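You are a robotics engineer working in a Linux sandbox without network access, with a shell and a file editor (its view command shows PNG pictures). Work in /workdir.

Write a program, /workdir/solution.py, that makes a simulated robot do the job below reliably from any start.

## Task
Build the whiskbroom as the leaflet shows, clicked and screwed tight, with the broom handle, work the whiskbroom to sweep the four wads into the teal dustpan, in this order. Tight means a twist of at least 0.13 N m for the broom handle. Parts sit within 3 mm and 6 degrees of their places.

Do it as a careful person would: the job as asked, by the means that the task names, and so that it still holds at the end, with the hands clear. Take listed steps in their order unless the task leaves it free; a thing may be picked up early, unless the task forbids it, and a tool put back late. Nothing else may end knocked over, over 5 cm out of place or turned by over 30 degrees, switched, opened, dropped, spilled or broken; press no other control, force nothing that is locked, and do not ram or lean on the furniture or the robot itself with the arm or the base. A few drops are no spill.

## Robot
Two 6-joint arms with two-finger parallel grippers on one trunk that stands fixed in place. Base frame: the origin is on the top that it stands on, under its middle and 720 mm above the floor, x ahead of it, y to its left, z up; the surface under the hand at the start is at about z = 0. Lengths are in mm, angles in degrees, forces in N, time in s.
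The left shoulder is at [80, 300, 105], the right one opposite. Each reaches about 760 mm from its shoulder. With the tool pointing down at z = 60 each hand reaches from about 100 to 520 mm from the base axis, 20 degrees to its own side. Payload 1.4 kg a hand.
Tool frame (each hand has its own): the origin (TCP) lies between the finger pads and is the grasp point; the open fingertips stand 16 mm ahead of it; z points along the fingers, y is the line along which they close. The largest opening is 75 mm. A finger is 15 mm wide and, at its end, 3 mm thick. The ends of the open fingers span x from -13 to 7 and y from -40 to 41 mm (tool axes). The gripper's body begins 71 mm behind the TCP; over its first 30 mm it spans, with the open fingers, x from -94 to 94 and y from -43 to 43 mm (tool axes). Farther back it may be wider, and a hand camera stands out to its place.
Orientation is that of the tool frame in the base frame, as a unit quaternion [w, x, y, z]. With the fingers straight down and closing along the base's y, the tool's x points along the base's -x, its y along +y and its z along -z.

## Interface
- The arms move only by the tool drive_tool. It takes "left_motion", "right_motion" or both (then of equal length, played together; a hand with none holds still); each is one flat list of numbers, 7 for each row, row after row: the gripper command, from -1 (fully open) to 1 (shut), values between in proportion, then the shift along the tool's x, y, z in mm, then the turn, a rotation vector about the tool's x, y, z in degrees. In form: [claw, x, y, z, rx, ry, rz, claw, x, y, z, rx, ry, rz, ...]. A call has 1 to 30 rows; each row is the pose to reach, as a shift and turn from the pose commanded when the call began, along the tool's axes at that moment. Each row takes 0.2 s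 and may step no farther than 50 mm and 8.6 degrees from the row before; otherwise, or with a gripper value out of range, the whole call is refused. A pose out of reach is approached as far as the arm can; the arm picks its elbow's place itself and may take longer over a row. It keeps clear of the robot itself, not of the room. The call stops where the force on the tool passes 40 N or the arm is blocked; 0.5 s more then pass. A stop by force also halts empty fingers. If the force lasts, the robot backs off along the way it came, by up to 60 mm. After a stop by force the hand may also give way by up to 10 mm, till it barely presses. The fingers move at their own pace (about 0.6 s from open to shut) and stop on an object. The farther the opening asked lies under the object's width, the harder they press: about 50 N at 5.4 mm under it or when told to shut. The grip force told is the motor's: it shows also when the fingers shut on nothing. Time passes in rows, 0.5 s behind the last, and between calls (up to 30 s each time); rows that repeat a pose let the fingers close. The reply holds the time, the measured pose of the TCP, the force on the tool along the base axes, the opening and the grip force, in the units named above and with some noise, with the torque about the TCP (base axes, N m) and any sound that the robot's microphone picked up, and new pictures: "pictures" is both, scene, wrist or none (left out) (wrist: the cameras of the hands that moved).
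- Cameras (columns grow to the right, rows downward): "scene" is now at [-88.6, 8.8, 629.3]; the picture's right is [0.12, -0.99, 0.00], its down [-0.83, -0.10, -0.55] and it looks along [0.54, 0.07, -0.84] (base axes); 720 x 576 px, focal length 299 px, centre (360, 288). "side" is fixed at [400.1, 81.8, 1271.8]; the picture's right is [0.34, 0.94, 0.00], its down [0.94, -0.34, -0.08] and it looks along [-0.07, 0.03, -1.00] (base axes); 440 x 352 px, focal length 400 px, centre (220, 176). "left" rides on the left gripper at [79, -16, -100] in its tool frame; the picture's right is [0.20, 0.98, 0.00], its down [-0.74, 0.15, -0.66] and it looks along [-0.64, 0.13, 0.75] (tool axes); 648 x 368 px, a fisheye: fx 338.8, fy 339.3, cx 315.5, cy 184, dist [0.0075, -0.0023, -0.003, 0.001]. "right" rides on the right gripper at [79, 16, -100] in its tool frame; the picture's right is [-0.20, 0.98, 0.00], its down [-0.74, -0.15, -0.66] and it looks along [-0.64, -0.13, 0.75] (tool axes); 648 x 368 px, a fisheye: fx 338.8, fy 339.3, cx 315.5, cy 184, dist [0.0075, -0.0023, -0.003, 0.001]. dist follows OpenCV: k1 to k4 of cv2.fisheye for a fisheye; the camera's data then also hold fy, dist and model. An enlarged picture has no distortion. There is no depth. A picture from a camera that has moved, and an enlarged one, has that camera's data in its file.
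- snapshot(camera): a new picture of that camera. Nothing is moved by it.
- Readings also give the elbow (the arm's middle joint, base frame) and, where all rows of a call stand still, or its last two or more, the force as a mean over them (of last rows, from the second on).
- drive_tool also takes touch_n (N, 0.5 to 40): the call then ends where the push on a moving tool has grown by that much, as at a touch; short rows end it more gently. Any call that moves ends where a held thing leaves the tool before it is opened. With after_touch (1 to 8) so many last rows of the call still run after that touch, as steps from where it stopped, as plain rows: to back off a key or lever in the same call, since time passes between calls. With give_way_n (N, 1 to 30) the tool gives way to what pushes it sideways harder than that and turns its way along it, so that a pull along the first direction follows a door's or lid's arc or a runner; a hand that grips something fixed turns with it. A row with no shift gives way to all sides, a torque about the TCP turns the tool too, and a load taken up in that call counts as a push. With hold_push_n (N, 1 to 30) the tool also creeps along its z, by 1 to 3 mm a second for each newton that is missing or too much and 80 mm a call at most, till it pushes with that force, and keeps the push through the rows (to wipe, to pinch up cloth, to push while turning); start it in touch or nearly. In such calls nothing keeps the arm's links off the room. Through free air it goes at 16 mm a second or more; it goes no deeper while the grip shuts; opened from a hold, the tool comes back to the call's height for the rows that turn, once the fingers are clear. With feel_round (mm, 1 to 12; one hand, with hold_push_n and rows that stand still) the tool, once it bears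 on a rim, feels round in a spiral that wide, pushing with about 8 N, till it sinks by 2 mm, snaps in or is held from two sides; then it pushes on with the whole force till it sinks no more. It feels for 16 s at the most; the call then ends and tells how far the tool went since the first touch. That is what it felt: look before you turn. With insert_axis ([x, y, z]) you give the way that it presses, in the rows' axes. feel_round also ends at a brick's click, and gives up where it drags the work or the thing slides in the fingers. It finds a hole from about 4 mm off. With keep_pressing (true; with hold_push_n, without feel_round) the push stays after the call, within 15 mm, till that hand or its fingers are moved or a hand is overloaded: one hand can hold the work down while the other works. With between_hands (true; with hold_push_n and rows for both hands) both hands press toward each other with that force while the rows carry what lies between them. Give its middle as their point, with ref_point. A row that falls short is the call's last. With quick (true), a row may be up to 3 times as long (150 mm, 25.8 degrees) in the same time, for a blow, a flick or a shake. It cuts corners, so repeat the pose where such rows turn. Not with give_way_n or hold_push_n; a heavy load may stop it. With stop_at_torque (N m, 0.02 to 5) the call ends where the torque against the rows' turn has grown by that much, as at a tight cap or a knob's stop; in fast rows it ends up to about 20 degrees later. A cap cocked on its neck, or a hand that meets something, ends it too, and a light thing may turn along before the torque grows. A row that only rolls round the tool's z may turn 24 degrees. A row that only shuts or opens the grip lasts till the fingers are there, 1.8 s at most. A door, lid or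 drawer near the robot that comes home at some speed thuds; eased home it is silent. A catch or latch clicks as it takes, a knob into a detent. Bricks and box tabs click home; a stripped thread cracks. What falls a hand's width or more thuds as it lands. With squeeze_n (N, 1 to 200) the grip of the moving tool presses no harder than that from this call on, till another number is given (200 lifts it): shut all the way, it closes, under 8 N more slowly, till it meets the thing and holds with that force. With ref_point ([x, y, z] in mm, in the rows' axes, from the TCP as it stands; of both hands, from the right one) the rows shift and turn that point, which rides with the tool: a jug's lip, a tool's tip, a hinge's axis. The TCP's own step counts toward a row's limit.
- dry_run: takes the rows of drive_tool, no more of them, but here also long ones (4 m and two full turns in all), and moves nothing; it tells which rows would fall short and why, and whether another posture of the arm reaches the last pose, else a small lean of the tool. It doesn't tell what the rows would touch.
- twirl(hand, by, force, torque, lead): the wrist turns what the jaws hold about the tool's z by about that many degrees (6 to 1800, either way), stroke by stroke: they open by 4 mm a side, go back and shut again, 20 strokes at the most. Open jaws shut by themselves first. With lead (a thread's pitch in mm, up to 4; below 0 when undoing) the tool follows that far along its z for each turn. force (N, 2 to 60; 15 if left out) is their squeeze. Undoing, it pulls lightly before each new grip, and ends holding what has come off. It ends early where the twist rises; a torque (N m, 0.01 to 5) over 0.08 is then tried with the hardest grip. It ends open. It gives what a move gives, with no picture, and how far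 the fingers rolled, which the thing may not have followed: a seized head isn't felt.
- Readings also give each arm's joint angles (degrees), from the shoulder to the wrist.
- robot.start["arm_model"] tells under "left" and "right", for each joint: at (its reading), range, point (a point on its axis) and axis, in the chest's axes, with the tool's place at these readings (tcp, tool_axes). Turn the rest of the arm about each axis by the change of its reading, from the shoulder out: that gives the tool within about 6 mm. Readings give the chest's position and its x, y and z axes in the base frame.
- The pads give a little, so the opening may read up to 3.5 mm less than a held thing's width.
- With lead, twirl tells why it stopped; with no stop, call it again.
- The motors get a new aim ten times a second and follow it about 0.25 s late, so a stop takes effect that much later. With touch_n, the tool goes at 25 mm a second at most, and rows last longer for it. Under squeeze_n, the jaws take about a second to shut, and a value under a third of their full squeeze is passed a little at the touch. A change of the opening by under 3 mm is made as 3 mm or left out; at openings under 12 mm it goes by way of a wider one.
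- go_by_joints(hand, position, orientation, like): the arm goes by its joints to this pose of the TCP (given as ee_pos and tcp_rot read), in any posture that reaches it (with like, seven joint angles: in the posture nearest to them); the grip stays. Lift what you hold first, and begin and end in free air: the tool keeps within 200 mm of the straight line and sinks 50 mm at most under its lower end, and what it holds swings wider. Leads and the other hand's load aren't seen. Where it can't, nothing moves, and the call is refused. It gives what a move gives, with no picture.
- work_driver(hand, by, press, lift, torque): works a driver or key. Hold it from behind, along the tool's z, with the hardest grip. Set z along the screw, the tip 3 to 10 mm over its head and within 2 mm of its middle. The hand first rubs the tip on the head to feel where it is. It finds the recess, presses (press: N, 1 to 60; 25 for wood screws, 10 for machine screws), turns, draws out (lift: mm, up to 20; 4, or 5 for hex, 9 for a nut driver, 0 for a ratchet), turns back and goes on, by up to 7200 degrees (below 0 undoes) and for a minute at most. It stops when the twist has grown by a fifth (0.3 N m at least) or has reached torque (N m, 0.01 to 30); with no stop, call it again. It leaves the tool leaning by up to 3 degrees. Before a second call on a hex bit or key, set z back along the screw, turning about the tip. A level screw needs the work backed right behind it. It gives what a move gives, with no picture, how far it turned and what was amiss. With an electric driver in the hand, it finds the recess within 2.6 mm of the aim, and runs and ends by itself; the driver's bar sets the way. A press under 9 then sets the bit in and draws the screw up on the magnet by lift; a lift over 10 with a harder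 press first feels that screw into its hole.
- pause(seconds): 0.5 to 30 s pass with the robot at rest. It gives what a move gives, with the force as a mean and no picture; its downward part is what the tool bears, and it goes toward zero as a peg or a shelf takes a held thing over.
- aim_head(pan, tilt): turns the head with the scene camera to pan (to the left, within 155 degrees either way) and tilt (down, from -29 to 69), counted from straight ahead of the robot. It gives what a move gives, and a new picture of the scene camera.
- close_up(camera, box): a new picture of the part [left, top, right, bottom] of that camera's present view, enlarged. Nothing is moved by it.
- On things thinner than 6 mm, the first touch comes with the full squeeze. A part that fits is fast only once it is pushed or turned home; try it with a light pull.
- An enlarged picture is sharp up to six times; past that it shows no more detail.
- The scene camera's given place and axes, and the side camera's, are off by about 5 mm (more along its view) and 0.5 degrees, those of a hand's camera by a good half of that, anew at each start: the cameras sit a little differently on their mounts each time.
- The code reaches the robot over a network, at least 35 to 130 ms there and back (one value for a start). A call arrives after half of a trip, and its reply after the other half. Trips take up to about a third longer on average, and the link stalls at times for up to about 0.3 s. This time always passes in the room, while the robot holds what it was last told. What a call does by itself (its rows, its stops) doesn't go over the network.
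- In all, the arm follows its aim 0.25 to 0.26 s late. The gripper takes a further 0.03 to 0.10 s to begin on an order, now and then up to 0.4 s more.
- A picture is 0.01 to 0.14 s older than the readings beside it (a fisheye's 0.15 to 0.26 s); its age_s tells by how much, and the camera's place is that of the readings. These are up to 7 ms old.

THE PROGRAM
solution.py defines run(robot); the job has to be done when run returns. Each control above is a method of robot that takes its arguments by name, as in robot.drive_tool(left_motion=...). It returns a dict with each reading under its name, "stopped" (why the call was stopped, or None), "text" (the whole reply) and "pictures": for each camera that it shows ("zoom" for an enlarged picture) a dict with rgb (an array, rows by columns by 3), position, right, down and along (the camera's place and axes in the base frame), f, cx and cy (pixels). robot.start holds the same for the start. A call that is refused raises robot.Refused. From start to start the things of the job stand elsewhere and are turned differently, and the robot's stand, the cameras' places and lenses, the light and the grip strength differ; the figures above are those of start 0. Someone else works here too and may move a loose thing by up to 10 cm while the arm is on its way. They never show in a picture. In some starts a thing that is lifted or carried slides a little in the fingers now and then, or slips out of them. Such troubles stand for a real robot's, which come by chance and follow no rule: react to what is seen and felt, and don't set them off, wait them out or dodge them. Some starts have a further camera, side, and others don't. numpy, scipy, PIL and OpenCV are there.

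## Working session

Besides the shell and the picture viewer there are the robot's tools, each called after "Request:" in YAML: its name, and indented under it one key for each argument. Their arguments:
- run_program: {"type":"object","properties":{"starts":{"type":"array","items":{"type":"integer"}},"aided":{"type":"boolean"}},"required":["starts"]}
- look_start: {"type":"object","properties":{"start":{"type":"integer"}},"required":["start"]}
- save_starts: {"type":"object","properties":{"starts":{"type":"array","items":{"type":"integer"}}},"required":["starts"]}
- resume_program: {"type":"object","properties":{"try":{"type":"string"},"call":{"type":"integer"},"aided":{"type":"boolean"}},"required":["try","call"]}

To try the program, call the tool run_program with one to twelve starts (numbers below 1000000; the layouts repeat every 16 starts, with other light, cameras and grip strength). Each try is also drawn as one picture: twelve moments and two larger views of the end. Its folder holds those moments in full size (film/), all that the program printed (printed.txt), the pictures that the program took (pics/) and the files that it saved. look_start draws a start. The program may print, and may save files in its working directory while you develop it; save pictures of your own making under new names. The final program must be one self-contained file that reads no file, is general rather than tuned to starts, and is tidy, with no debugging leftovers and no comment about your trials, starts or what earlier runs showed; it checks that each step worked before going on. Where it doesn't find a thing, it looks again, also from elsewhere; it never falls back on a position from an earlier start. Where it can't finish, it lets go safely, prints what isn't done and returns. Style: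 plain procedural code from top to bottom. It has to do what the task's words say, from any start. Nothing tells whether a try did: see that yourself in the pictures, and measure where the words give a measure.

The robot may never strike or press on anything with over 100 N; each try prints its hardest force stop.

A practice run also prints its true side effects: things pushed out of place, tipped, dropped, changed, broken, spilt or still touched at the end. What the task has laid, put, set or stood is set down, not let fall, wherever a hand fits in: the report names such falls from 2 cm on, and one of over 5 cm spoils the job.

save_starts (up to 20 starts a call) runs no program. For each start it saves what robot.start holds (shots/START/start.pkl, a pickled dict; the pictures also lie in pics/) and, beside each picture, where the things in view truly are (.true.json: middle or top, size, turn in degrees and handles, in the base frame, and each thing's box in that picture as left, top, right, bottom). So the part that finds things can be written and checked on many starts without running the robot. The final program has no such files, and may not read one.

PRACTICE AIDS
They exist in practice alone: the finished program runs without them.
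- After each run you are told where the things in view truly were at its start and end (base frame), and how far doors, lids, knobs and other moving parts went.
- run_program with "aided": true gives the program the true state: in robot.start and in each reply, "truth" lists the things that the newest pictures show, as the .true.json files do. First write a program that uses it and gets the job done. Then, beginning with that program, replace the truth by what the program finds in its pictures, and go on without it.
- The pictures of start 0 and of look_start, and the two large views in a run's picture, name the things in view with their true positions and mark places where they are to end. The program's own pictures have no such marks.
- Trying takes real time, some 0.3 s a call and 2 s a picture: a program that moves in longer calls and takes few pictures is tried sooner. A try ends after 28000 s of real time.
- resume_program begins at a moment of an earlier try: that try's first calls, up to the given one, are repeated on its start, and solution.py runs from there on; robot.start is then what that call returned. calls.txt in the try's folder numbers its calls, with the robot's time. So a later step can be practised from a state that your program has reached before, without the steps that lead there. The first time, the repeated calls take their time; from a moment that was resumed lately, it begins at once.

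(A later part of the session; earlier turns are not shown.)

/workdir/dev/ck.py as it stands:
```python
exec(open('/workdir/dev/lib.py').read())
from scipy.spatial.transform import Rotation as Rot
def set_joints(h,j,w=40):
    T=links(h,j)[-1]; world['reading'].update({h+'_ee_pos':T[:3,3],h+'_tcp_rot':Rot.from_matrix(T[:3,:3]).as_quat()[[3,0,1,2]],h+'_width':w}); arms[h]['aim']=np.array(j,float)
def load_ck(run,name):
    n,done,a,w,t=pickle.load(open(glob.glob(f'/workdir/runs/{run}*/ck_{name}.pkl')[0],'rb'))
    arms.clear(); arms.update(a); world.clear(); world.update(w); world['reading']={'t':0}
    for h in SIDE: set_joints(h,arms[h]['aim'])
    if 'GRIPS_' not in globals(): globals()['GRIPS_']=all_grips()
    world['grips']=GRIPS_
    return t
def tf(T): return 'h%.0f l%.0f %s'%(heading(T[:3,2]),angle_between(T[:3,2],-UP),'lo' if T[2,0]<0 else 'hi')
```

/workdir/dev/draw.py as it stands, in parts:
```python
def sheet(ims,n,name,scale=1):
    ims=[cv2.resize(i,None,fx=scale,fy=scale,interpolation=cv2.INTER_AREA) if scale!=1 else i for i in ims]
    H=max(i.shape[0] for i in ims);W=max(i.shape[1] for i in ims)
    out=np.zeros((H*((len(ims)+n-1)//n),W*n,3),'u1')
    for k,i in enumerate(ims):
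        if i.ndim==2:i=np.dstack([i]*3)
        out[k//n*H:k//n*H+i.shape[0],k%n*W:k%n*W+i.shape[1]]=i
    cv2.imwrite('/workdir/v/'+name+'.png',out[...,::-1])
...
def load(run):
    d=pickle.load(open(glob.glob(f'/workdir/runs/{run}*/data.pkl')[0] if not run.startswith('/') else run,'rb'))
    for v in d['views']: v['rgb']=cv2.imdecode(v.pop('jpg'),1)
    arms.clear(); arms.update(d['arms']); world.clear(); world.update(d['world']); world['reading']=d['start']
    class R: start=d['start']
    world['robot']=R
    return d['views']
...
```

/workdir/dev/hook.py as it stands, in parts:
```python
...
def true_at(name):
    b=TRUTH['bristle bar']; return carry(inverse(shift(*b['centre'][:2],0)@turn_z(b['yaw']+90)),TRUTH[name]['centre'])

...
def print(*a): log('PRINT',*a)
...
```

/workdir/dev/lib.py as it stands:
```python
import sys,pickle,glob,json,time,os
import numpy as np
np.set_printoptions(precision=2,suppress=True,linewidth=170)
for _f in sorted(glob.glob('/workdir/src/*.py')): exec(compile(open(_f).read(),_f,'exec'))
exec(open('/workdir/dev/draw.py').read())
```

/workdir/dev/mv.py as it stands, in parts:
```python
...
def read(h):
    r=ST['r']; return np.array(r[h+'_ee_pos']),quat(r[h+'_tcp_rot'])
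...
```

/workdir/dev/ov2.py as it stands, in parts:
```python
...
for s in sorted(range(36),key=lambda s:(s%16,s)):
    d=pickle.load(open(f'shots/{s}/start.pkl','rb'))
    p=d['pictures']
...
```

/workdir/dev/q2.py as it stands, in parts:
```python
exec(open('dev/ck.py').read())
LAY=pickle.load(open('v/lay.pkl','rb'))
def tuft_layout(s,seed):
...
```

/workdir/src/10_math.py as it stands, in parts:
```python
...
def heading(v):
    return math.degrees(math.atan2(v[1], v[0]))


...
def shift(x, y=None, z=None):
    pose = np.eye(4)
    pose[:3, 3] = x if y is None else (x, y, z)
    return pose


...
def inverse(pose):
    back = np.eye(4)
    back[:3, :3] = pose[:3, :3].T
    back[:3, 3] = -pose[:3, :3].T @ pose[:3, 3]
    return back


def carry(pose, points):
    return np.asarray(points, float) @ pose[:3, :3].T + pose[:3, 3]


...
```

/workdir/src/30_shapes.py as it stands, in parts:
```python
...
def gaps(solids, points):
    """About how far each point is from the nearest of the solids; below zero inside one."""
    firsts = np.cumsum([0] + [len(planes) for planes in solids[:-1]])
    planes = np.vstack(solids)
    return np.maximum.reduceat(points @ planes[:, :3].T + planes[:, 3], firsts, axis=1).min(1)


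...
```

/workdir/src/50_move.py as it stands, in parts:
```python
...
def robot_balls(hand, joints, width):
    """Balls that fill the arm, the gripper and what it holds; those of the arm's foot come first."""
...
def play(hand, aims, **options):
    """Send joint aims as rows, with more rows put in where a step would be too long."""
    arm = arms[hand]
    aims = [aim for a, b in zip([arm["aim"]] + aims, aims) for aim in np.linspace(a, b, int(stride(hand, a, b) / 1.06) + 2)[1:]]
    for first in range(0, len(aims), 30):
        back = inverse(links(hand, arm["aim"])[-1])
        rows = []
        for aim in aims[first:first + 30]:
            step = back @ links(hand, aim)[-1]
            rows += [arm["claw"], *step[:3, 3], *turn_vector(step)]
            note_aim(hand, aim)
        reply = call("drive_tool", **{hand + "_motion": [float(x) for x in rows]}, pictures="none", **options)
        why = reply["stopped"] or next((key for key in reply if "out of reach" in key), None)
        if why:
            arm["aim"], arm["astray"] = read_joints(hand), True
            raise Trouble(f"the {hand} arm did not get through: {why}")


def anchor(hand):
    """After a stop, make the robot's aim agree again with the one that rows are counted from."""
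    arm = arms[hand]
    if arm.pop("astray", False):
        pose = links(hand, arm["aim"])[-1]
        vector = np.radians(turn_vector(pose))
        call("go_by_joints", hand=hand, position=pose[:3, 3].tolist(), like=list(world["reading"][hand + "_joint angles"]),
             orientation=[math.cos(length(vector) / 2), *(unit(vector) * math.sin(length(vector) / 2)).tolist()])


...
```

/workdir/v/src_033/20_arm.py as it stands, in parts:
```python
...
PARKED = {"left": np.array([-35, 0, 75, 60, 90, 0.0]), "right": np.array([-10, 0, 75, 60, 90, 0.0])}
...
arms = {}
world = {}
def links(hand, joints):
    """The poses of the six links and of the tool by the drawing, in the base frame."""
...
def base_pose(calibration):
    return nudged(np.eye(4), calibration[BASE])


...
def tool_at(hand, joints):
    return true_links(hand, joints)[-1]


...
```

```bash
cd /workdir && ./lg 036_start137 600 230 | sed -n '/^\[30[0-9] /p;/^\[5[2-9][0-9] /p;/^\[6[0-9][0-9] /p' | cut -c1-250; cat dev/sv.py dev/sz.py; ls runs/036_start141 runs/036_start141/film
```

```text
[300 t=500] CHECKPOINT tuft 6
[301 t=503] plan_move right shoulder ('h90 l39 lo', np.int64(30), ([0., 0., 101.]), True)
[306 t=514] TEXT the right forearm leant on something, up to 38 N
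[306 t=514] TEXT hardest press of base, trunk or arm so far: 37 N
[306 t=514] STOP stopped in row 16 (right hand): the arm was blocked (forearm on something outside); the commanded pose is now [([-31., 4., 144., 16., 26., 88.])]
[306 t=514] PRINT the right arm did not get through: stopped in row 16 (right hand): the arm was blocked (forearm on something outside); the commanded pose is now the measured one
[307 t=515] get_clear left None
[308 t=516] get_clear right None
[308 t=516] plan_move right shoulder ('h90 l39 lo', np.int64(30), ([0., 0., 101.]), True)
[525 t=936] best_pose sleeve (([-120.6, -299.1, 9.3]), 'tilt', 0, 'yaw', 68, (0.75))
[525 t=936] plan_move right sleeve ('h68 l54 lo', (25.5), ([-0., -0., 227.]), True)
[532 t=951] settle 2 [0.7 -0.2 0.9] [0.2 -0. -0. ]
[533 t=952] take right sleeve [0.0, 23.0]
[542 t=969] check_hold [1.3 0.9 0.7 3.6 -4.1 0. ] at [2.2 1.4 296.2] share 0.68 [0.85, 0.86]
[542 t=969] PRINT the right arm does not reach that far
[543 t=971] get_clear left None
[545 t=973] get_clear right None
[545 t=973] PRINT the right arm does not reach that far
[546 t=974] get_clear left None
[548 t=976] get_clear right None
[551 t=984] check_hold [0.1 0. -0.6 -2.5 0.9 -0. ] at [-117.9 -300.2 27.9] share 0.87 [-1.0]
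[555 t=990] set_down right 
[555 t=990] put_aside right None
[556 t=995] plan_move right sleeve ('h68 l54 lo', (25.5), ([-0., -0., 227.]), True)
[565 t=1012] best_pose sleeve (([-133.7, -355. , 18.2]), 'tilt', 96, 'yaw', -172, (0.67))
[565 t=1012] plan_move right sleeve ('h100 l3 hi', (25.5), ([0., 0., 274.]), True)
[572 t=1027] settle 1 [-0.9 -0.2 -0.3] [-0. 0.3 -0.1]
[573 t=1028] take right sleeve [0.0, 22.2]
[583 t=1048] check_hold [0.5 0.1 2.5 2.9 -3.4 0.1] at [0.7 1.1 329.7] share 0.66 [0.82, 0.0]
[588 t=1060] settle 4 [6.9 6. 40.4] [6.8 -6.5 0. ]
[590 t=1060] check_hold [6.1 4.6 5. -4.3 4.8 -0. ] at [10.2 10.1 331.9] share 0.70 [0.65, 0.0]
[594 t=1070] settle 4 [1.5 4.5 46.4] [7.5 -7.7 -0.1]
[596 t=1070] check_hold [0.1 0.6 -0.4 -0.7 0.8 0.1] at [2.4 5.2 331.7] share 0.65 [0.75, 0.0]
[600 t=1080] settle 4 [1.5 2.5 47.4] [7.7 -7.7 0.3]
[602 t=1080] check_hold [-2. -1.4 -1.5 -1. 1. 0. ] at [0.8 2.4 330.9] share 0.71 [0.81, 0.86]
[606 t=1089] settle 4 [2.5 2. 46. ] [7.6 -7.2 0.1]
[608 t=1089] check_hold [-0.8 -0.3 0.3 -0.2 0.4 0.1] at [2.1 1.7 331.1] share 0.71 [0.77, 0.87]
[612 t=1098] settle 4 [1.2 0.7 46.1] [7.8 -7.5 0. ]
[614 t=1098] check_hold [0.3 0.2 -0.9 0.2 -0.6 -0.1] at [2.2 1.1 330.8] share 0.70 [0.74, 0.92]
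[618 t=1107] settle 4 [1. 1.3 45.9] [7.8 -7.7 0.3]
[620 t=1107] check_hold [0.2 0.2 1.1 -0.6 0.4 -0. ] at [3.2 1.4 331. ] share 0.68 [0.77, 0.94]
[624 t=1116] settle 4 [0.2 1.6 46.1] [7.7 -7.6 -0.2]
[626 t=1116] check_hold [0.2 0.3 -0.3 0.3 -0.7 -0.1] at [1.5 0.7 331.1] share 0.72 [0.76, 0.84]
[626 t=1116] PRINT the sleeve did not go on
[627 t=1118] get_clear left None
[629 t=1120] get_clear right None
[638 t=1136] check_hold [-0.2 -0.7 -8.6 -2. 4.3 0.1] at [1.2 -0.7 297.4] share 0.64 [0.68, 0.0]
[643 t=1147] settle 4 [-0.5 0.3 -5. ] [-0.5 0.4 -0.1]
[645 t=1147] check_hold [0.6 0.7 -0.2 -0.9 0.8 0. ] at [0. 0.9 279.8] share 0.77 [0.0, 1.0]
[647 t=1151] settle 2 [-0.5 -0. 0. ] [0. 0.1 0. ]
[649 t=1151] check_hold [-0.4 0.1 -0.4 -0.2 0.3 0.1] at [-0.8 0.1 284.6] share 0.75 [0.0, 0.0]
[653 t=1160] settle 4 [-0.5 0.4 8.6] [1.4 -1.4 0.4]
[655 t=1160] check_hold [1. 0.2 1.4 0.2 -0.2 -0.1] at [0.4 -0.2 295. ] share 0.72 [0.91, 0.0]
[660 t=1171] settle 3 [0.2 0.3 0.6] [-0.2 -0.3 -0.1]
[662 t=1171] check_hold [0.3 0.3 -0.3 -1.4 1.7 0. ] at [0.5 0.6 285.4] share 0.76 [0.0, 0.0]
[665 t=1181] push right False
[668 t=1184] height_seen left sleeve (None, (0.05))
[671 t=1192] height_seen right sleeve (None, (0.09))
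[674 t=1200] height_seen right sleeve (None, (-0.05))
[674 t=1200] PRINT the sleeve does not sit home
[675 t=1201] get_clear left None
[676 t=1202] get_clear right None
[677 t=1206] plan_move left sleeve ('h-40 l60 lo', (25.5), ([-0., -0., 274.]), True)
[686 t=1216] best_pose sleeve (([0.3, 0.4, 227.5]), 'tilt', 179, 'yaw', 20, (0.42))
[686 t=1216] PRINT the sleeve is not where it was seen
[687 t=1217] get_clear left None
[688 t=1218] get_clear right None
# sv RUN first-call last-call [scale] [cols] [raw]: views with overlays
exec(open('dev/lib.py').read())
V=load(sys.argv[1]); a,b=int(sys.argv[2]),int(sys.argv[3]); ims=[]
for v in V:
    if a<=v['n']<=b and (v['f']>480 or 'wide' in sys.argv):
        im=v['rgb'].copy()
        if 'raw' not in sys.argv:
            for n,p in v['things'].items():
                if n in PARTS: draw_part(im,v,n,p,(0,255,0))
            if 'held' in v: draw_part(im,v,*v['held'])
        cv2.putText(im,f"{v['n']} {v['hand']} {v.get('tag','')}",(5,25),0,.8,(255,255,0),2); ims.append(im)
sheet(ims,int(sys.argv[5]) if len(sys.argv)>5 else 3,'a',float(sys.argv[4]) if len(sys.argv)>4 else .6); print(len(ims))
# sz RUN x,y,z radius n1,n2,... [size] [cols]: zoomed views raw+overlay
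exec(open('dev/lib.py').read())
V=load(sys.argv[1]); p=np.array(eval(sys.argv[2]),float); r=float(sys.argv[3]); ns=eval('['+sys.argv[4]+']'); S=int(sys.argv[5]) if len(sys.argv)>5 else 300; ims=[]
for v in V:
    if v['n'] in ns:
        im=v['rgb'].copy(); k=S/2/(r*v['f']/length(p-v['camera'][:3,3])); c=project(v,p)
        a=cv2.warpAffine(im,np.array([[k,0,S/2-k*(c[0]-.5)-.5],[0,k,S/2-k*(c[1]-.5)-.5]]),(S,S),flags=cv2.INTER_CUBIC)
        w=dict(v,f=v['f']*k,centre=(v['centre']-c)*k+S/2); b=a.copy()
        for n,q in v['things'].items():
            if n in PARTS: draw_part(b,w,n,q,(0,255,0))
        if 'held' in v: draw_part(b,w,*v['held'])
        cv2.putText(a,f"{v['n']} {v['hand']}",(5,20),0,.6,(255,255,0),2); ims+=[a]+([] if 'raw' in sys.argv else [b])
sheet(ims,int(sys.argv[6]) if len(sys.argv)>6 else 4,'a')
runs/036_start141:
calls.txt
ck_collar.pkl
ck_ready.pkl
ck_shoulder.pkl
ck_tuft1.pkl
ck_tuft2.pkl
ck_tuft3.pkl
ck_tuft4.pkl
ck_tuft5.pkl
ck_tuft6.pkl
data.pkl
film
film.png
log.txt
pics
printed.txt
solution.py

runs/036_start141/film:
00_0s.png
01_37s.png
02_79s.png
03_127s.png
04_179s.png
05_249s.png
06_318s.png
07_440s.png
08_606s.png
09_750s.png
10_878s.png
11_998s.png
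```

```bash
cd /workdir && python dev/sz.py 036_start141 0,0,175 45 409,410,415,420,425,430 260 6 && python - <<'EOF'
import pickle,numpy as np
np.set_printoptions(precision=2,suppress=True,linewidth=170)
for r in ('141','131','139','137'):
    d=pickle.load(open(f'/workdir/runs/036_start{r}/data.pkl','rb')); print(r,np.array(d['world']['twists']))
d=pickle.load(open(f'/workdir/runs/036_start141/data.pkl','rb'))
for f in d['forces']:
    if 404<=f[1]<=433: print(f[0],f[1],f[2],f[4]-f[2],np.array(f[5]),np.array(f[6]))
EOF
sed -n '410,432p' runs/036_start141/calls.txt | cut -c1-150
```

```text
141 [ 0.09 -0.04  0.11  0.07  0.03  0.05  0.03  0.05  0.05  0.02  0.08  0.09  0.07  0.07  0.07  0.1   0.03  0.08  0.08  0.11  0.07]
131 [0.09 0.1  0.1  0.11 0.06 0.12 0.12 0.08 0.06 0.07 0.1  0.46 0.48]
139 [0.1  0.09 0.07 0.08 0.04 0.02 0.1  0.11 0.07 0.1  0.09 0.56 0.32]
137 [0.09 0.09 0.15 0.06 0.08 0.08 0.03 0.1  0.08 0.05 0.09 0.46 0.36]
right 405 [ 26.69  27.68  51.23  60.58  51.16 -39.36] [-0.07  0.34 -0.19  0.65  0.65  0.57] [7.3 3.4 4.8] [-0.06  0.   -0.06]
right 406 [ 26.83  27.47  51.61  60.37  51.32 -39.53] [ 0.03 -0.43  1.35 -0.27  0.86  0.25] [ 2.4  1.  -0.6] [-0.03  0.08  0.  ]
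right 407 [ 26.77  27.93  50.68  60.92  51.19 -39.34] [0.02 0.06 0.5  0.18 0.71 0.31] [7.4 2.8 4.2] [-0.09  0.08 -0.04]
right 408 [ 26.75  27.82  50.82  60.86  51.23 -39.3 ] [ 0.08  0.3  -0.13  0.66  0.8   0.5 ] [6.3 2.6 4.6] [-0.08  0.09 -0.05]
right 411 [ 26.78  26.74  54.62  58.19  51.24 -39.39] [-0.01 -0.29  0.71 -0.02  0.66  0.57] [7.  3.2 4.7] [-0.04  0.04 -0.04]
left 412 [-35.   0.  75.  60.  90.   0.] [-0.36 -0.23  0.59 -1.18  0.03  0.43] [-0.9 -1.9 -1.8] [ 0.09 -0.08  0.07]
right 413 [ 46.78  40.52  30.33  80.84 130.83  59.99] [ 0.3  -0.19 -1.24 -1.66  1.88 -0.37] [-1.7  0.2 10.2] [-0.11  0.35  0.09]
right 414 [ 46.78  40.52  30.33  80.84 130.83  59.99] [ 0.09  0.03 -0.29 -0.35  0.6  -0.41] [-4.  -5.9 -4.6] [ 0.03 -0.05 -0.04]
right 416 [ 25.76  37.05  36.7   74.62  46.39 -51.58] [ 0.05  0.39  0.18 -0.19  0.65  0.4 ] [-0.6  0.9 -2.5] [-0.05 -0.02 -0.03]
right 417 [ 25.76  37.05  36.7   74.62  46.39 -51.58] [ 0.05 -0.69  1.61 -1.39  0.43  0.2 ] [5.4 2.6 3.9] [-0.14  0.01 -0.06]
right 418 [ 46.76  41.93  27.54  82.2  130.83  59.96] [ 0.09 -0.77  1.96 -3.41  0.28 -0.01] [-0.6 -2.6 -5.6] [ 0.05 -0.1  -0.04]
right 419 [ 46.76  41.93  27.54  82.2  130.83  59.96] [ 0.02 -0.49  0.67 -1.88  0.17  0.02] [-4.9 -5.9 -4.9] [ 0.15 -0.12 -0.02]
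right 421 [ 25.76  37.05  36.7   74.62  46.39 -51.58] [ 0.05 -0.71  0.8  -1.25  0.85  0.54] [-7.  -1.7 -3.3] [-0.06 -0.03 -0.07]
right 422 [ 25.76  37.05  36.7   74.62  46.39 -51.58] [ 0.03  0.2  -0.91  0.17  0.57  0.35] [-7.1 -2.3 -0.1] [-0.03 -0.04 -0.04]
right 423 [ 46.76  41.93  27.54  82.2  130.83  59.96] [ 0.28 -0.66 -1.06 -4.76  1.91  0.23] [-5.3 -2.7  7.3] [0.   0.11 0.11]
right 424 [ 46.76  41.93  27.54  82.2  130.83  59.96] [ 0.11  0.89 -2.1  -1.98  0.66  0.62] [-3.3 -5.6 -4.7] [ 0.26 -0.32 -0.05]
right 426 [ 25.76  37.05  36.7   74.62  46.39 -51.58] [-0.33 -1.16  0.34 -4.04  0.4  -0.56] [-5.2 -3.4  6.4] [-0.39 -0.04 -0.13]
right 427 [ 25.76  37.05  36.7   74.62  46.39 -51.58] [-0.19 -0.78  0.37 -2.17  0.02 -0.08] [-5.8 -3.3  1.1] [-0.23  0.17  0.06]
right 428 [ 46.76  41.93  27.54  82.2  130.83  59.96] [-0.2  -1.32 -0.21 -7.06  4.75 -0.52] [ 0.9 -6.3 10.2] [-0.1   0.72  0.07]
right 429 [ 46.76  41.93  27.54  82.2  130.83  59.96] [ 0.   -0.44  0.41 -2.08  0.73  0.11] [-3.  -4.3 -3.2] [ 0.11 -0.17 -0.05]
right 431 [ 25.76  37.05  36.7   74.62  46.39 -51.58] [-0.21 -0.91 -0.22 -3.69 -0.07 -0.29] [-5.6 -5.7  6.2] [-0.37 -0.01 -0.12]
right 432 [ 25.76  37.05  36.7   74.62  46.39 -51.58] [-0.   -0.11 -0.17 -0.   -0.15 -0.1 ] [-6.9 -2.2 -5.2] [ 0.08 -0.03  0.02]
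right 433 [ 46.76  41.93  27.54  82.2  130.83  59.96] [-0.   -1.01  1.09 -4.11  1.67  1.16] [0.8 1.  6.7] [0.28 0.22 0.03]
410 708.6 s close_up
411 711.2 s drive_tool
412 714.9 s drive_tool
413 719.2 s drive_tool
414 720.2 s drive_tool
415 720.3 s close_up
416 725.3 s drive_tool
417 726.7 s drive_tool
418 731.7 s drive_tool
419 732.8 s drive_tool
420 732.9 s close_up
421 737.8 s drive_tool
422 739.2 s drive_tool
423 744.1 s drive_tool
424 745.1 s drive_tool
425 745.2 s close_up
426 750.1 s drive_tool
427 751.9 s drive_tool
428 756.8 s drive_tool
429 757.8 s drive_tool
430 757.9 s close_up
431 762.8 s drive_tool
432 764.5 s drive_tool
```

View /workdir/v/a.png

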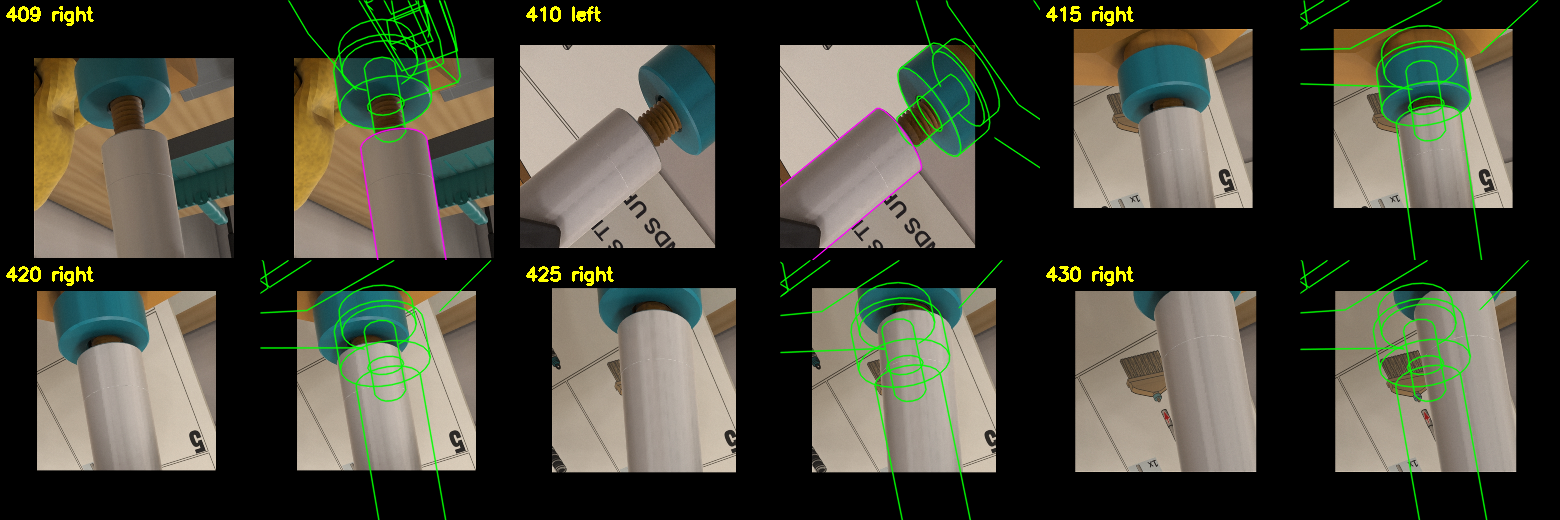

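```bash
cd /workdir && python -c "
import cv2
a=cv2.imread('runs/036_start141/film/09_750s.png'); print(a.shape); b=cv2.imread('runs/036_start141/film/08_606s.png')
import numpy as np
cv2.imwrite('v/a.png',np.hstack([b,a]))"; ls runs/036_start141/pics | tail -40 | tr '\n' ' '
```

```text
(400, 640, 3)
469_zoom.json 469_zoom.png 474_zoom.json 474_zoom.png 480_zoom.json 480_zoom.png 485_zoom.json 485_zoom.png 490_zoom.json 490_zoom.png 496_zoom.json 496_zoom.png 501_zoom.json 501_zoom.png 506_zoom.json 506_zoom.png 512_zoom.json 512_zoom.png 517_zoom.json 517_zoom.png 522_zoom.json 522_zoom.png 527_zoom.json 527_zoom.png 533_zoom.json 533_zoom.png 538_zoom.json 538_zoom.png 543_zoom.json 543_zoom.png 548_zoom.json 548_zoom.png 554_zoom.json 554_zoom.png 559_zoom.json 559_zoom.png 564_zoom.json 564_zoom.png 569_zoom.json 569_zoom.png 
```

View /workdir/v/a.png

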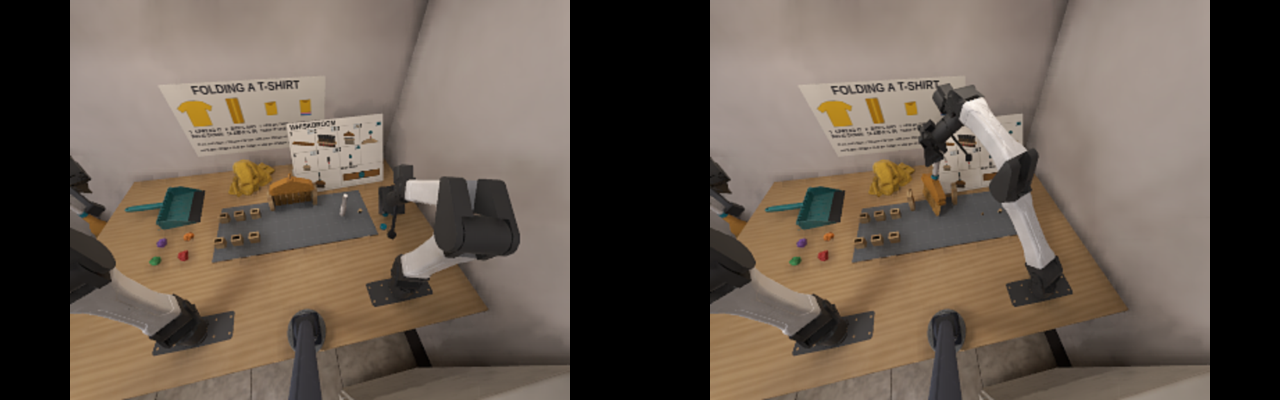

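```bash
cd /workdir && cat > dev/r1.py <<'EOF'
exec(open('dev/ck.py').read())
for run,a,b in [(x.split(':')[0],*map(int,x.split(':')[1:])) for x in sys.argv[1:]]:
    d=pickle.load(open(f'runs/{run}/data.pkl','rb')); V=[v for v in d['views'] if v['hand']=='right' and v['n']<=a+4]
    load_ck(run,'collar'); arms['right']['calibration']=V[-1]['calibration']; print(run)
    G=None
    for h,n,aim,row,j,F,M,stop in d['forces']:
        if h=='right' and a<=n<=b:
            T=tool_at(h,j); A=tool_at(h,aim)
            if G is None: G=inverse(shift(0,0,171))@T
            P=T@inverse(G); Q=A@inverse(G)
            print(n,'claw %.1f'%row[0],'yaw %4.0f'%heading(P[:3,0]),'grip pt',carry(P,(0,0,48)).round(1),'tilt',(P[:2,2]*57.3).round(1),' aim',carry(Q,(0,0,48)).round(1),(Q[:2,2]*57.3).round(1),'j3 %.0f'%j[2],'err',(j-aim).round(1))
EOF
python dev/r1.py 036_start141:411:428 036_start139:457:480 036_start131:434:450
```

```text
036_start141
411 claw 1.0 yaw    0 grip pt [  0.   0. 219.] tilt [ 0. -0.]  aim [  0.9   2.2 221.6] [-0.5 -0.6] j3 55 err [-0.  -0.3  0.7 -0.   0.7  0.6]
413 claw 1.0 yaw -100 grip pt [  4.    3.8 226.5] tilt [-1.8 -1. ]  aim [ -2.3   0.5 214.1] [ 1.5 -0.2] j3 29 err [ 0.3 -0.2 -1.2 -1.7  1.9 -0.4]
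414 claw -0.0 yaw  -99 grip pt [ -0.7   0.8 216.6] tilt [0.8 0. ]  aim [ -2.3   0.5 214.1] [ 1.5 -0.2] j3 30 err [ 0.1  0.  -0.3 -0.3  0.6 -0.4]
416 claw -0.0 yaw   10 grip pt [  2.9   1.1 215. ] tilt [0.5 1. ]  aim [  1.1   1.6 219.6] [0.1 0.3] j3 37 err [ 0.   0.4  0.2 -0.2  0.7  0.4]
417 claw 1.0 yaw   10 grip pt [  2.5   1.5 218. ] tilt [-0.3  0.4]  aim [  1.1   1.6 219.6] [0.1 0.3] j3 38 err [ 0.  -0.7  1.6 -1.4  0.4  0.2]
418 claw 1.0 yaw  -99 grip pt [  4.8   7.9 215.9] tilt [-0.2 -1.6]  aim [ -1.1   1.6 215. ] [ 1.5 -0.2] j3 30 err [ 0.1 -0.8  2.  -3.4  0.3 -0. ]
419 claw -0.0 yaw  -99 grip pt [  2.6   5.2 218.1] tilt [ 0.2 -1.3]  aim [ -1.1   1.6 215. ] [ 1.5 -0.2] j3 28 err [ 0.  -0.5  0.7 -1.9  0.2  0. ]
421 claw -0.0 yaw    9 grip pt [  3.6   1.1 221.6] tilt [-0.9  0.5]  aim [  1.1   1.6 219.6] [0.1 0.3] j3 37 err [ 0.1 -0.7  0.8 -1.3  0.8  0.5]
422 claw 1.0 yaw   10 grip pt [  2.8   1.2 221.7] tilt [-0.3  0.5]  aim [  1.1   1.6 219.6] [0.1 0.3] j3 36 err [ 0.   0.2 -0.9  0.2  0.6  0.3]
423 claw 1.0 yaw -100 grip pt [ 12.3  12.5 234.6] tilt [-4.2 -3.9]  aim [ -1.1   1.6 215. ] [ 1.5 -0.2] j3 26 err [ 0.3 -0.7 -1.1 -4.8  1.9  0.2]
424 claw -0.0 yaw -100 grip pt [  7.8  10.2 221.4] tilt [-1.3 -2.5]  aim [ -1.1   1.6 215. ] [ 1.5 -0.2] j3 25 err [ 0.1  0.9 -2.1 -2.   0.7  0.6]
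426 claw -0.0 yaw   10 grip pt [ 14.4   3.9 232.5] tilt [-4.8 -1.5]  aim [  1.1   1.6 219.6] [0.1 0.3] j3 37 err [-0.3 -1.2  0.3 -4.   0.4 -0.6]
427 claw 1.0 yaw   10 grip pt [  7.3   2.9 226.9] tilt [-2.3 -0.8]  aim [  1.1   1.6 219.6] [0.1 0.3] j3 37 err [-0.2 -0.8  0.4 -2.2  0.  -0.1]
428 claw 1.0 yaw -101 grip pt [ 22.3   6.1 243.4] tilt [-7.4 -3. ]  aim [ -1.1   1.6 215. ] [ 1.5 -0.2] j3 27 err [-0.2 -1.3 -0.2 -7.1  4.8 -0.5]
036_start139
458 claw 1.0 yaw   -0 grip pt [  0.  -0. 219.] tilt [0. 0.]  aim [ -2.2  -1.7 215.6] [1.  0.1] j3 35 err [ 0.1 -0.5  0.5 -1.4  0.4 -0.9]
459 claw -0.0 yaw   -0 grip pt [ -1.2  -2.5 217. ] tilt [0.5 0.5]  aim [ -2.2  -1.7 215.6] [1.  0.1] j3 35 err [ 0.  -0.2  0.2 -0.3  0.5 -0.3]
461 claw -0.0 yaw  108 grip pt [  3.4   0.7 221.4] tilt [-0.5 -0.1]  aim [  1.7   1.5 219.4] [ 0.2 -0.3] j3 32 err [ 0.  -0.5  0.5 -0.8  0.7  0.5]
462 claw 1.0 yaw  109 grip pt [  1.1  -1.1 219. ] tilt [0.4 0.4]  aim [  1.7   1.5 219.4] [ 0.2 -0.3] j3 31 err [-0.1  0.2 -0.6  0.9  0.5  0.1]
463 claw 1.0 yaw    0 grip pt [ -1.5   0.7 215.1] tilt [ 1.1 -0.5]  aim [ -2.1  -1.7 214.5] [1.  0.1] j3 35 err [-0.1 -0.2  0.2 -0.8 -0.8 -0.5]
464 claw -0.0 yaw    0 grip pt [ -2.   -0.1 216.5] tilt [ 1.2 -0.4]  aim [ -2.1  -1.7 214.5] [1.  0.1] j3 34 err [-0.1  0.1 -0.9  0.1 -0.8 -0.5]
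466 claw -0.0 yaw  109 grip pt [  3.8   1.5 218.2] tilt [-0.3 -0.2]  aim [  1.6   2.1 218.7] [ 0.2 -0.3] j3 33 err [-0.1 -0.9  1.8 -1.6  0.5  0.5]
467 claw 1.0 yaw  109 grip pt [  3.2   0.9 218.8] tilt [-0.1 -0. ]  aim [  1.6   2.1 218.7] [ 0.2 -0.3] j3 32 err [-0.1 -0.  -0.1 -0.1  0.4  0.2]
468 claw 1.0 yaw    0 grip pt [ -0.   -0.1 217. ] tilt [0.3 0.2]  aim [ -2.2  -1.  213.7] [1.  0.1] j3 36 err [-0.  -0.4  0.4 -1.2  0.2 -1.3]
469 claw -0.0 yaw   -0 grip pt [ -0.4  -2.2 213.9] tilt [0.8 0.5]  aim [ -2.2  -1.  213.7] [1.  0.1] j3 36 err [-0.2 -0.4  0.9 -0.9  0.1 -0.9]
471 claw -0.0 yaw  108 grip pt [  5.9   1.1 220.3] tilt [-0.5 -0.1]  aim [  3.    1.3 218.6] [ 0.2 -0.3] j3 30 err [ 0.   0.2 -0.8 -0.2  0.7  0.5]
472 claw 1.0 yaw  108 grip pt [  3.9   0.2 219. ] tilt [0.1 0.1]  aim [  3.    1.3 218.6] [ 0.2 -0.3] j3 30 err [-0.  -0.1 -0.1 -0.1  0.5  0.5]
473 claw 1.0 yaw    0 grip pt [  0.3  -1.1 217.5] tilt [0.2 0.4]  aim [ -0.8  -1.9 213.6] [1.  0.1] j3 36 err [ 0.1 -0.6  0.6 -1.2  0.4 -1.3]
474 claw -0.0 yaw   -0 grip pt [ -0.3  -1.5 215.1] tilt [0.5 0.2]  aim [ -0.8  -1.9 213.6] [1.  0.1] j3 36 err [ 0.1 -0.4  0.6 -0.7  0.3 -0.3]
476 claw -0.0 yaw  109 grip pt [  4.5   0.8 219.2] tilt [-0.4 -0.3]  aim [  2.9   1.5 218. ] [ 0.2 -0.3] j3 33 err [-0.1 -0.9  1.5 -1.4  0.4  0.4]
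477 claw 1.0 yaw  109 grip pt [  2.2   1.4 219.6] tilt [-0.3 -0.4]  aim [  2.9   1.5 218. ] [ 0.2 -0.3] j3 33 err [ 0.1 -1.2  1.9 -1.3  0.2  0.3]
478 claw 1.0 yaw    0 grip pt [  1.8  -1.4 218.6] tilt [0.1 0.6]  aim [ -0.9  -1.7 213. ] [1.  0.1] j3 35 err [-0.   0.  -0.9 -0.5  0.5 -1.6]
479 claw -0.0 yaw   -1 grip pt [  1.1  -2.1 216.6] tilt [0.4 0.2]  aim [ -0.9  -1.7 213. ] [1.  0.1] j3 35 err [-0.1  0.4 -1.2  0.3  0.4 -0.4]
036_start131
435 claw 1.0 yaw   -0 grip pt [  0.  -0. 219.] tilt [ 0. -0.]  aim [ -3.9  -1.  214.5] [0.8 0.4] j3 41 err [-0.2  0.1 -0.7 -0.8  0.1 -0.8]
436 claw -0.0 yaw   -1 grip pt [ -1.4  -2.  217.3] tilt [0.5 0.3]  aim [ -3.9  -1.  214.5] [0.8 0.4] j3 40 err [-0.2  0.5 -1.4  0.6  0.2 -0. ]
438 claw -0.0 yaw  109 grip pt [  6.2  -0.3 219. ] tilt [-0.1 -0.4]  aim [  2.6   0.1 219. ] [ 0.1 -0.5] j3 29 err [-0.1  0.3 -0.6 -0.4  0.5  0.7]
439 claw 1.0 yaw  109 grip pt [  4.9   0.1 221. ] tilt [ 0.2 -0.7]  aim [  2.6   0.1 219. ] [ 0.1 -0.5] j3 27 err [-0.2  1.5 -3.1  1.4 -0.2  0.3]
440 claw 1.0 yaw    0 grip pt [  1.4  -0.8 220. ] tilt [-0.2  0.4]  aim [ -2.7  -0.4 213.6] [0.8 0.4] j3 40 err [-0.3 -0.1 -0.6 -0.9  0.4 -1.4]
441 claw -0.0 yaw   -0 grip pt [  0.1  -2.4 216.9] tilt [0.4 0.4]  aim [ -2.7  -0.4 213.6] [0.8 0.4] j3 40 err [-0.3  0.  -0.6 -0.   0.2 -0.5]
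443 claw -0.0 yaw  108 grip pt [  6.8  -1.7 220.9] tilt [-0.4 -0.4]  aim [  2.6  -0.6 219.1] [ 0.1 -0.5] j3 29 err [-0.2  0.4 -1.1 -0.2  0.6  0.7]
444 claw 1.0 yaw  109 grip pt [  4.1  -3.4 218.2] tilt [ 0.4 -0.1]  aim [  2.6  -0.6 219.1] [ 0.1 -0.5] j3 31 err [-0.3 -0.3  0.6 -0.2  0.3  0.5]
445 claw 1.0 yaw    0 grip pt [ -1.3   0.2 216.9] tilt [ 0.5 -0.1]  aim [ -2.7  -1.1 213.7] [0.8 0.4] j3 42 err [-0.1 -0.4  0.1 -0.9 -0.4 -0.8]
446 claw -0.0 yaw    0 grip pt [ -1.    0.1 217.5] tilt [ 0.5 -0.1]  aim [ -2.7  -1.1 213.7] [0.8 0.4] j3 41 err [-0.2 -0.2 -0.2 -0.7 -0.4 -0.8]
448 claw -0.0 yaw  109 grip pt [  6.3  -0.4 220.3] tilt [-0.3 -0.4]  aim [  2.3  -0.2 218.8] [ 0.1 -0.5] j3 29 err [-0.1  1.  -2.3  0.5  0.5  0.5]
449 claw 1.0 yaw  109 grip pt [  4.6  -0.3 220.6] tilt [ 0.1 -0.9]  aim [  2.3  -0.2 218.8] [ 0.1 -0.5] j3 30 err [-0.3  0.4 -0.9  0.  -0.3  0.3]
450 claw 1.0 yaw    0 grip pt [  1.   -0.2 219.3] tilt [-0.3  0.5]  aim [ -3.1  -0.7 213.3] [0.8 0.4] j3 41 err [-0.1  0.2 -1.  -0.7  0.6 -1.3]
```

```bash
cd /workdir && cat > dev/r2.py <<'EOF'
exec(open('dev/ck.py').read())
load_ck('036_start137','tuft6'); set_joints('left',PARKED['left'])
d=pickle.load(open(f'runs/036_start137/data.pkl','rb'))
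for h,n,aim,row,j,F,M,stop in d['forces']:
    if 300<=n<=310: print(h,n,aim.round(),j.round(),F,stop and stop[:30])
j=[f[4] for f in d['forces'] if f[1]==306][0]
P=links('right',j); print([p[:3,3].round() for p in P])
own=robot_balls('right',j,30)[10:]
for k,t in world['things'].items():
    g=gaps(t['planes'],own[:,:3])-own[:,3]
    if g.min()<60: print(k,g.min().round(),g.argmin(),carry(inverse(base_pose(arms['right']['calibration'])),own[g.argmin(),:3]).round())
print(carry(P[2],[(-60,0,z) for z in (0,120,245)]))
EOF
python dev/r2.py; sed -n '301,308p' runs/036_start137/calls.txt; python -c "
import cv2,numpy as np,glob
f=sorted(glob.glob('runs/036_start137/film/*'));print(f)
cv2.imwrite('v/a.png',np.hstack([cv2.imread(f[0])[:,70:570],cv2.imread('runs/036_start131/film/00_0s.png')[:,70:570],cv2.imread('runs/036_start130/film/00_0s.png')[:,70:570]]))"
```

```text
left 301 [-35.   0.  75.  60.  90.   0.] [-35.   0.  75.  61.  90.   0.] [4.5, 1.2, 3.4] None
right 302 [ 13. -13. 117.  56.  89.  75.] [ 13. -12. 116.  57.  88.  74.] [4.0, 0.3, 1.9] None
right 306 [-36.   5. 145.  16.  21.  89.] [-31.   4. 144.  16.  26.  88.] [2.7, 0.0, 0.3] stopped in row 16 (right hand)
right 309 [ 26. -10. 110.  54. 106.  57.] [ 26.  -9. 110.  54. 106.  58.] [1.7, 0.9, -1.7] None
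[array([  60., -300.,  105.]), array([  77., -310.,  105.]), array([  92., -319.,  368.]), array([ 249., -413.,  195.]), array([ 267., -424.,  124.]), array([ 267., -424.,  124.]), array([ 360., -283.,   91.])]
table 25.0 246 [ 298. -345.   21.]
mat 55.0 323 [ 326. -306.   61.]
posts 56.0 374 [ 357. -273.   73.]
room 31.0 8 [ 260. -420.  158.]
collar 23.0 264 [ 311. -346.   31.]
shoulder 54.0 236 [ 360. -270.   75.]
sleeve 38.0 399 [ 338. -284.   91.]
[[ 135.38 -345.07  400.74]
 [ 191.01 -378.33  299.75]
 [ 248.96 -412.98  194.56]]
301 503.1 s drive_tool
302 508.5 s drive_tool
303 509.6 s pause
304 509.6 s close_up
305 509.7 s close_up
306 513.9 s drive_tool
307 514.9 s pause
308 516.0 s pause
['runs/036_start137/film/00_0s.png', 'runs/036_start137/film/01_36s.png', 'runs/036_start137/film/02_73s.png', 'runs/036_start137/film/03_152s.png', 'runs/036_start137/film/04_216s.png', 'runs/036_start137/film/05_306s.png', 'runs/036_start137/film/06_426s.png', 'runs/036_start137/film/07_591s.png', 'runs/036_start137/film/08_767s.png', 'runs/036_start137/film/09_948s.png', 'runs/036_start137/film/10_1112s.png', 'runs/036_start137/film/11_1289s.png']
```

View /workdir/v/a.png

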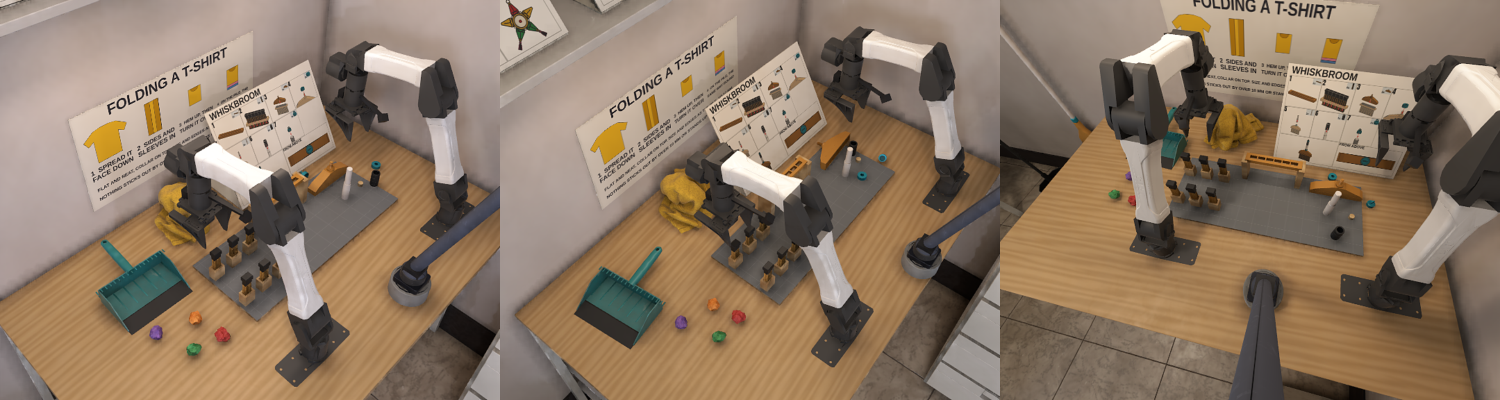

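```bash
cd /workdir && cat > dev/r3.py <<'EOF'
exec(open('dev/lib.py').read())
LAY=pickle.load(open('v/lay.pkl','rb'))
for s in range(16):
    T=LAY[s]; print(s,T['bristle bar']['centre'],[ (k[:12],T[k]['centre']) for k in T if 'shirt' in k or 'leaflet' in k])
ims=[]
for s in (9,13,0,11,2,4):
    st=pickle.load(open(f'shots/{s}/start.pkl','rb')); p=st['pictures']['scene']; im=p['rgb'].copy()
    R=np.array([p['right'],p['down'],p['along']])
    def pr(q): c=R@(np.array(q,float)-p['position']); return (int(p['cx']+p['f']*c[0]/c[2]),int(p['cy']+p['f']*c[1]/c[2]))
    for y,c in ((-400,(0,255,0)),(-450,(255,0,0)),(-500,(0,0,255)),(-550,(255,255,0))): cv2.line(im,pr((0,y,0)),pr((700,y,0)),c,1)
    im=im[60:480,400:720].copy(); cv2.putText(im,str(s),(5,25),0,.8,(255,255,0),2); ims.append(im)
sheet(ims,6,'a',0.9)
EOF
python dev/r3.py
```

```text
0 [395.0, 41.0, 95.0] [('small yellow', [606.0, 229.0, 32.0]), ('whiskbroom l', [601.0, -145.0, 133.0])]
1 [392.0, 36.0, 95.0] [('small yellow', [606.0, 229.0, 32.0])]
2 [365.0, 40.0, 95.0] [('small yellow', [556.0, 229.0, 32.0]), ('whiskbroom l', [553.0, -160.0, 133.0])]
3 [432.0, 39.0, 95.0] [('small yellow', [656.0, 229.0, 32.0])]
4 [448.0, 29.0, 95.0] [('small yellow', [656.0, 229.0, 32.0])]
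5 [415.0, 40.0, 95.0] [('whiskbroom l', [572.0, -154.0, 133.0]), ('small yellow', [606.0, 229.0, 32.0])]
6 [402.0, 38.0, 95.0] [('whiskbroom l', [601.0, -188.0, 133.0]), ('small yellow', [606.0, 229.0, 32.0])]
7 [415.0, 40.0, 95.0] [('small yellow', [606.0, 229.0, 32.0])]
8 [465.0, 40.0, 95.0] []
9 [415.0, 40.0, 95.0] [('small yellow', [606.0, 229.0, 32.0])]
10 [408.0, 56.0, 95.0] [('small yellow', [606.0, 229.0, 32.0])]
11 [448.0, -8.0, 95.0] []
12 [366.0, 36.0, 95.0] [('small yellow', [606.0, 229.0, 32.0]), ('whiskbroom l', [602.0, -139.0, 133.0])]
13 [465.0, -10.0, 95.0] []
14 [444.0, 14.0, 95.0] []
15 [415.0, 40.0, 95.0] [('small yellow', [606.0, 229.0, 32.0]), ('whiskbroom l', [573.0, -124.0, 133.0])]
```

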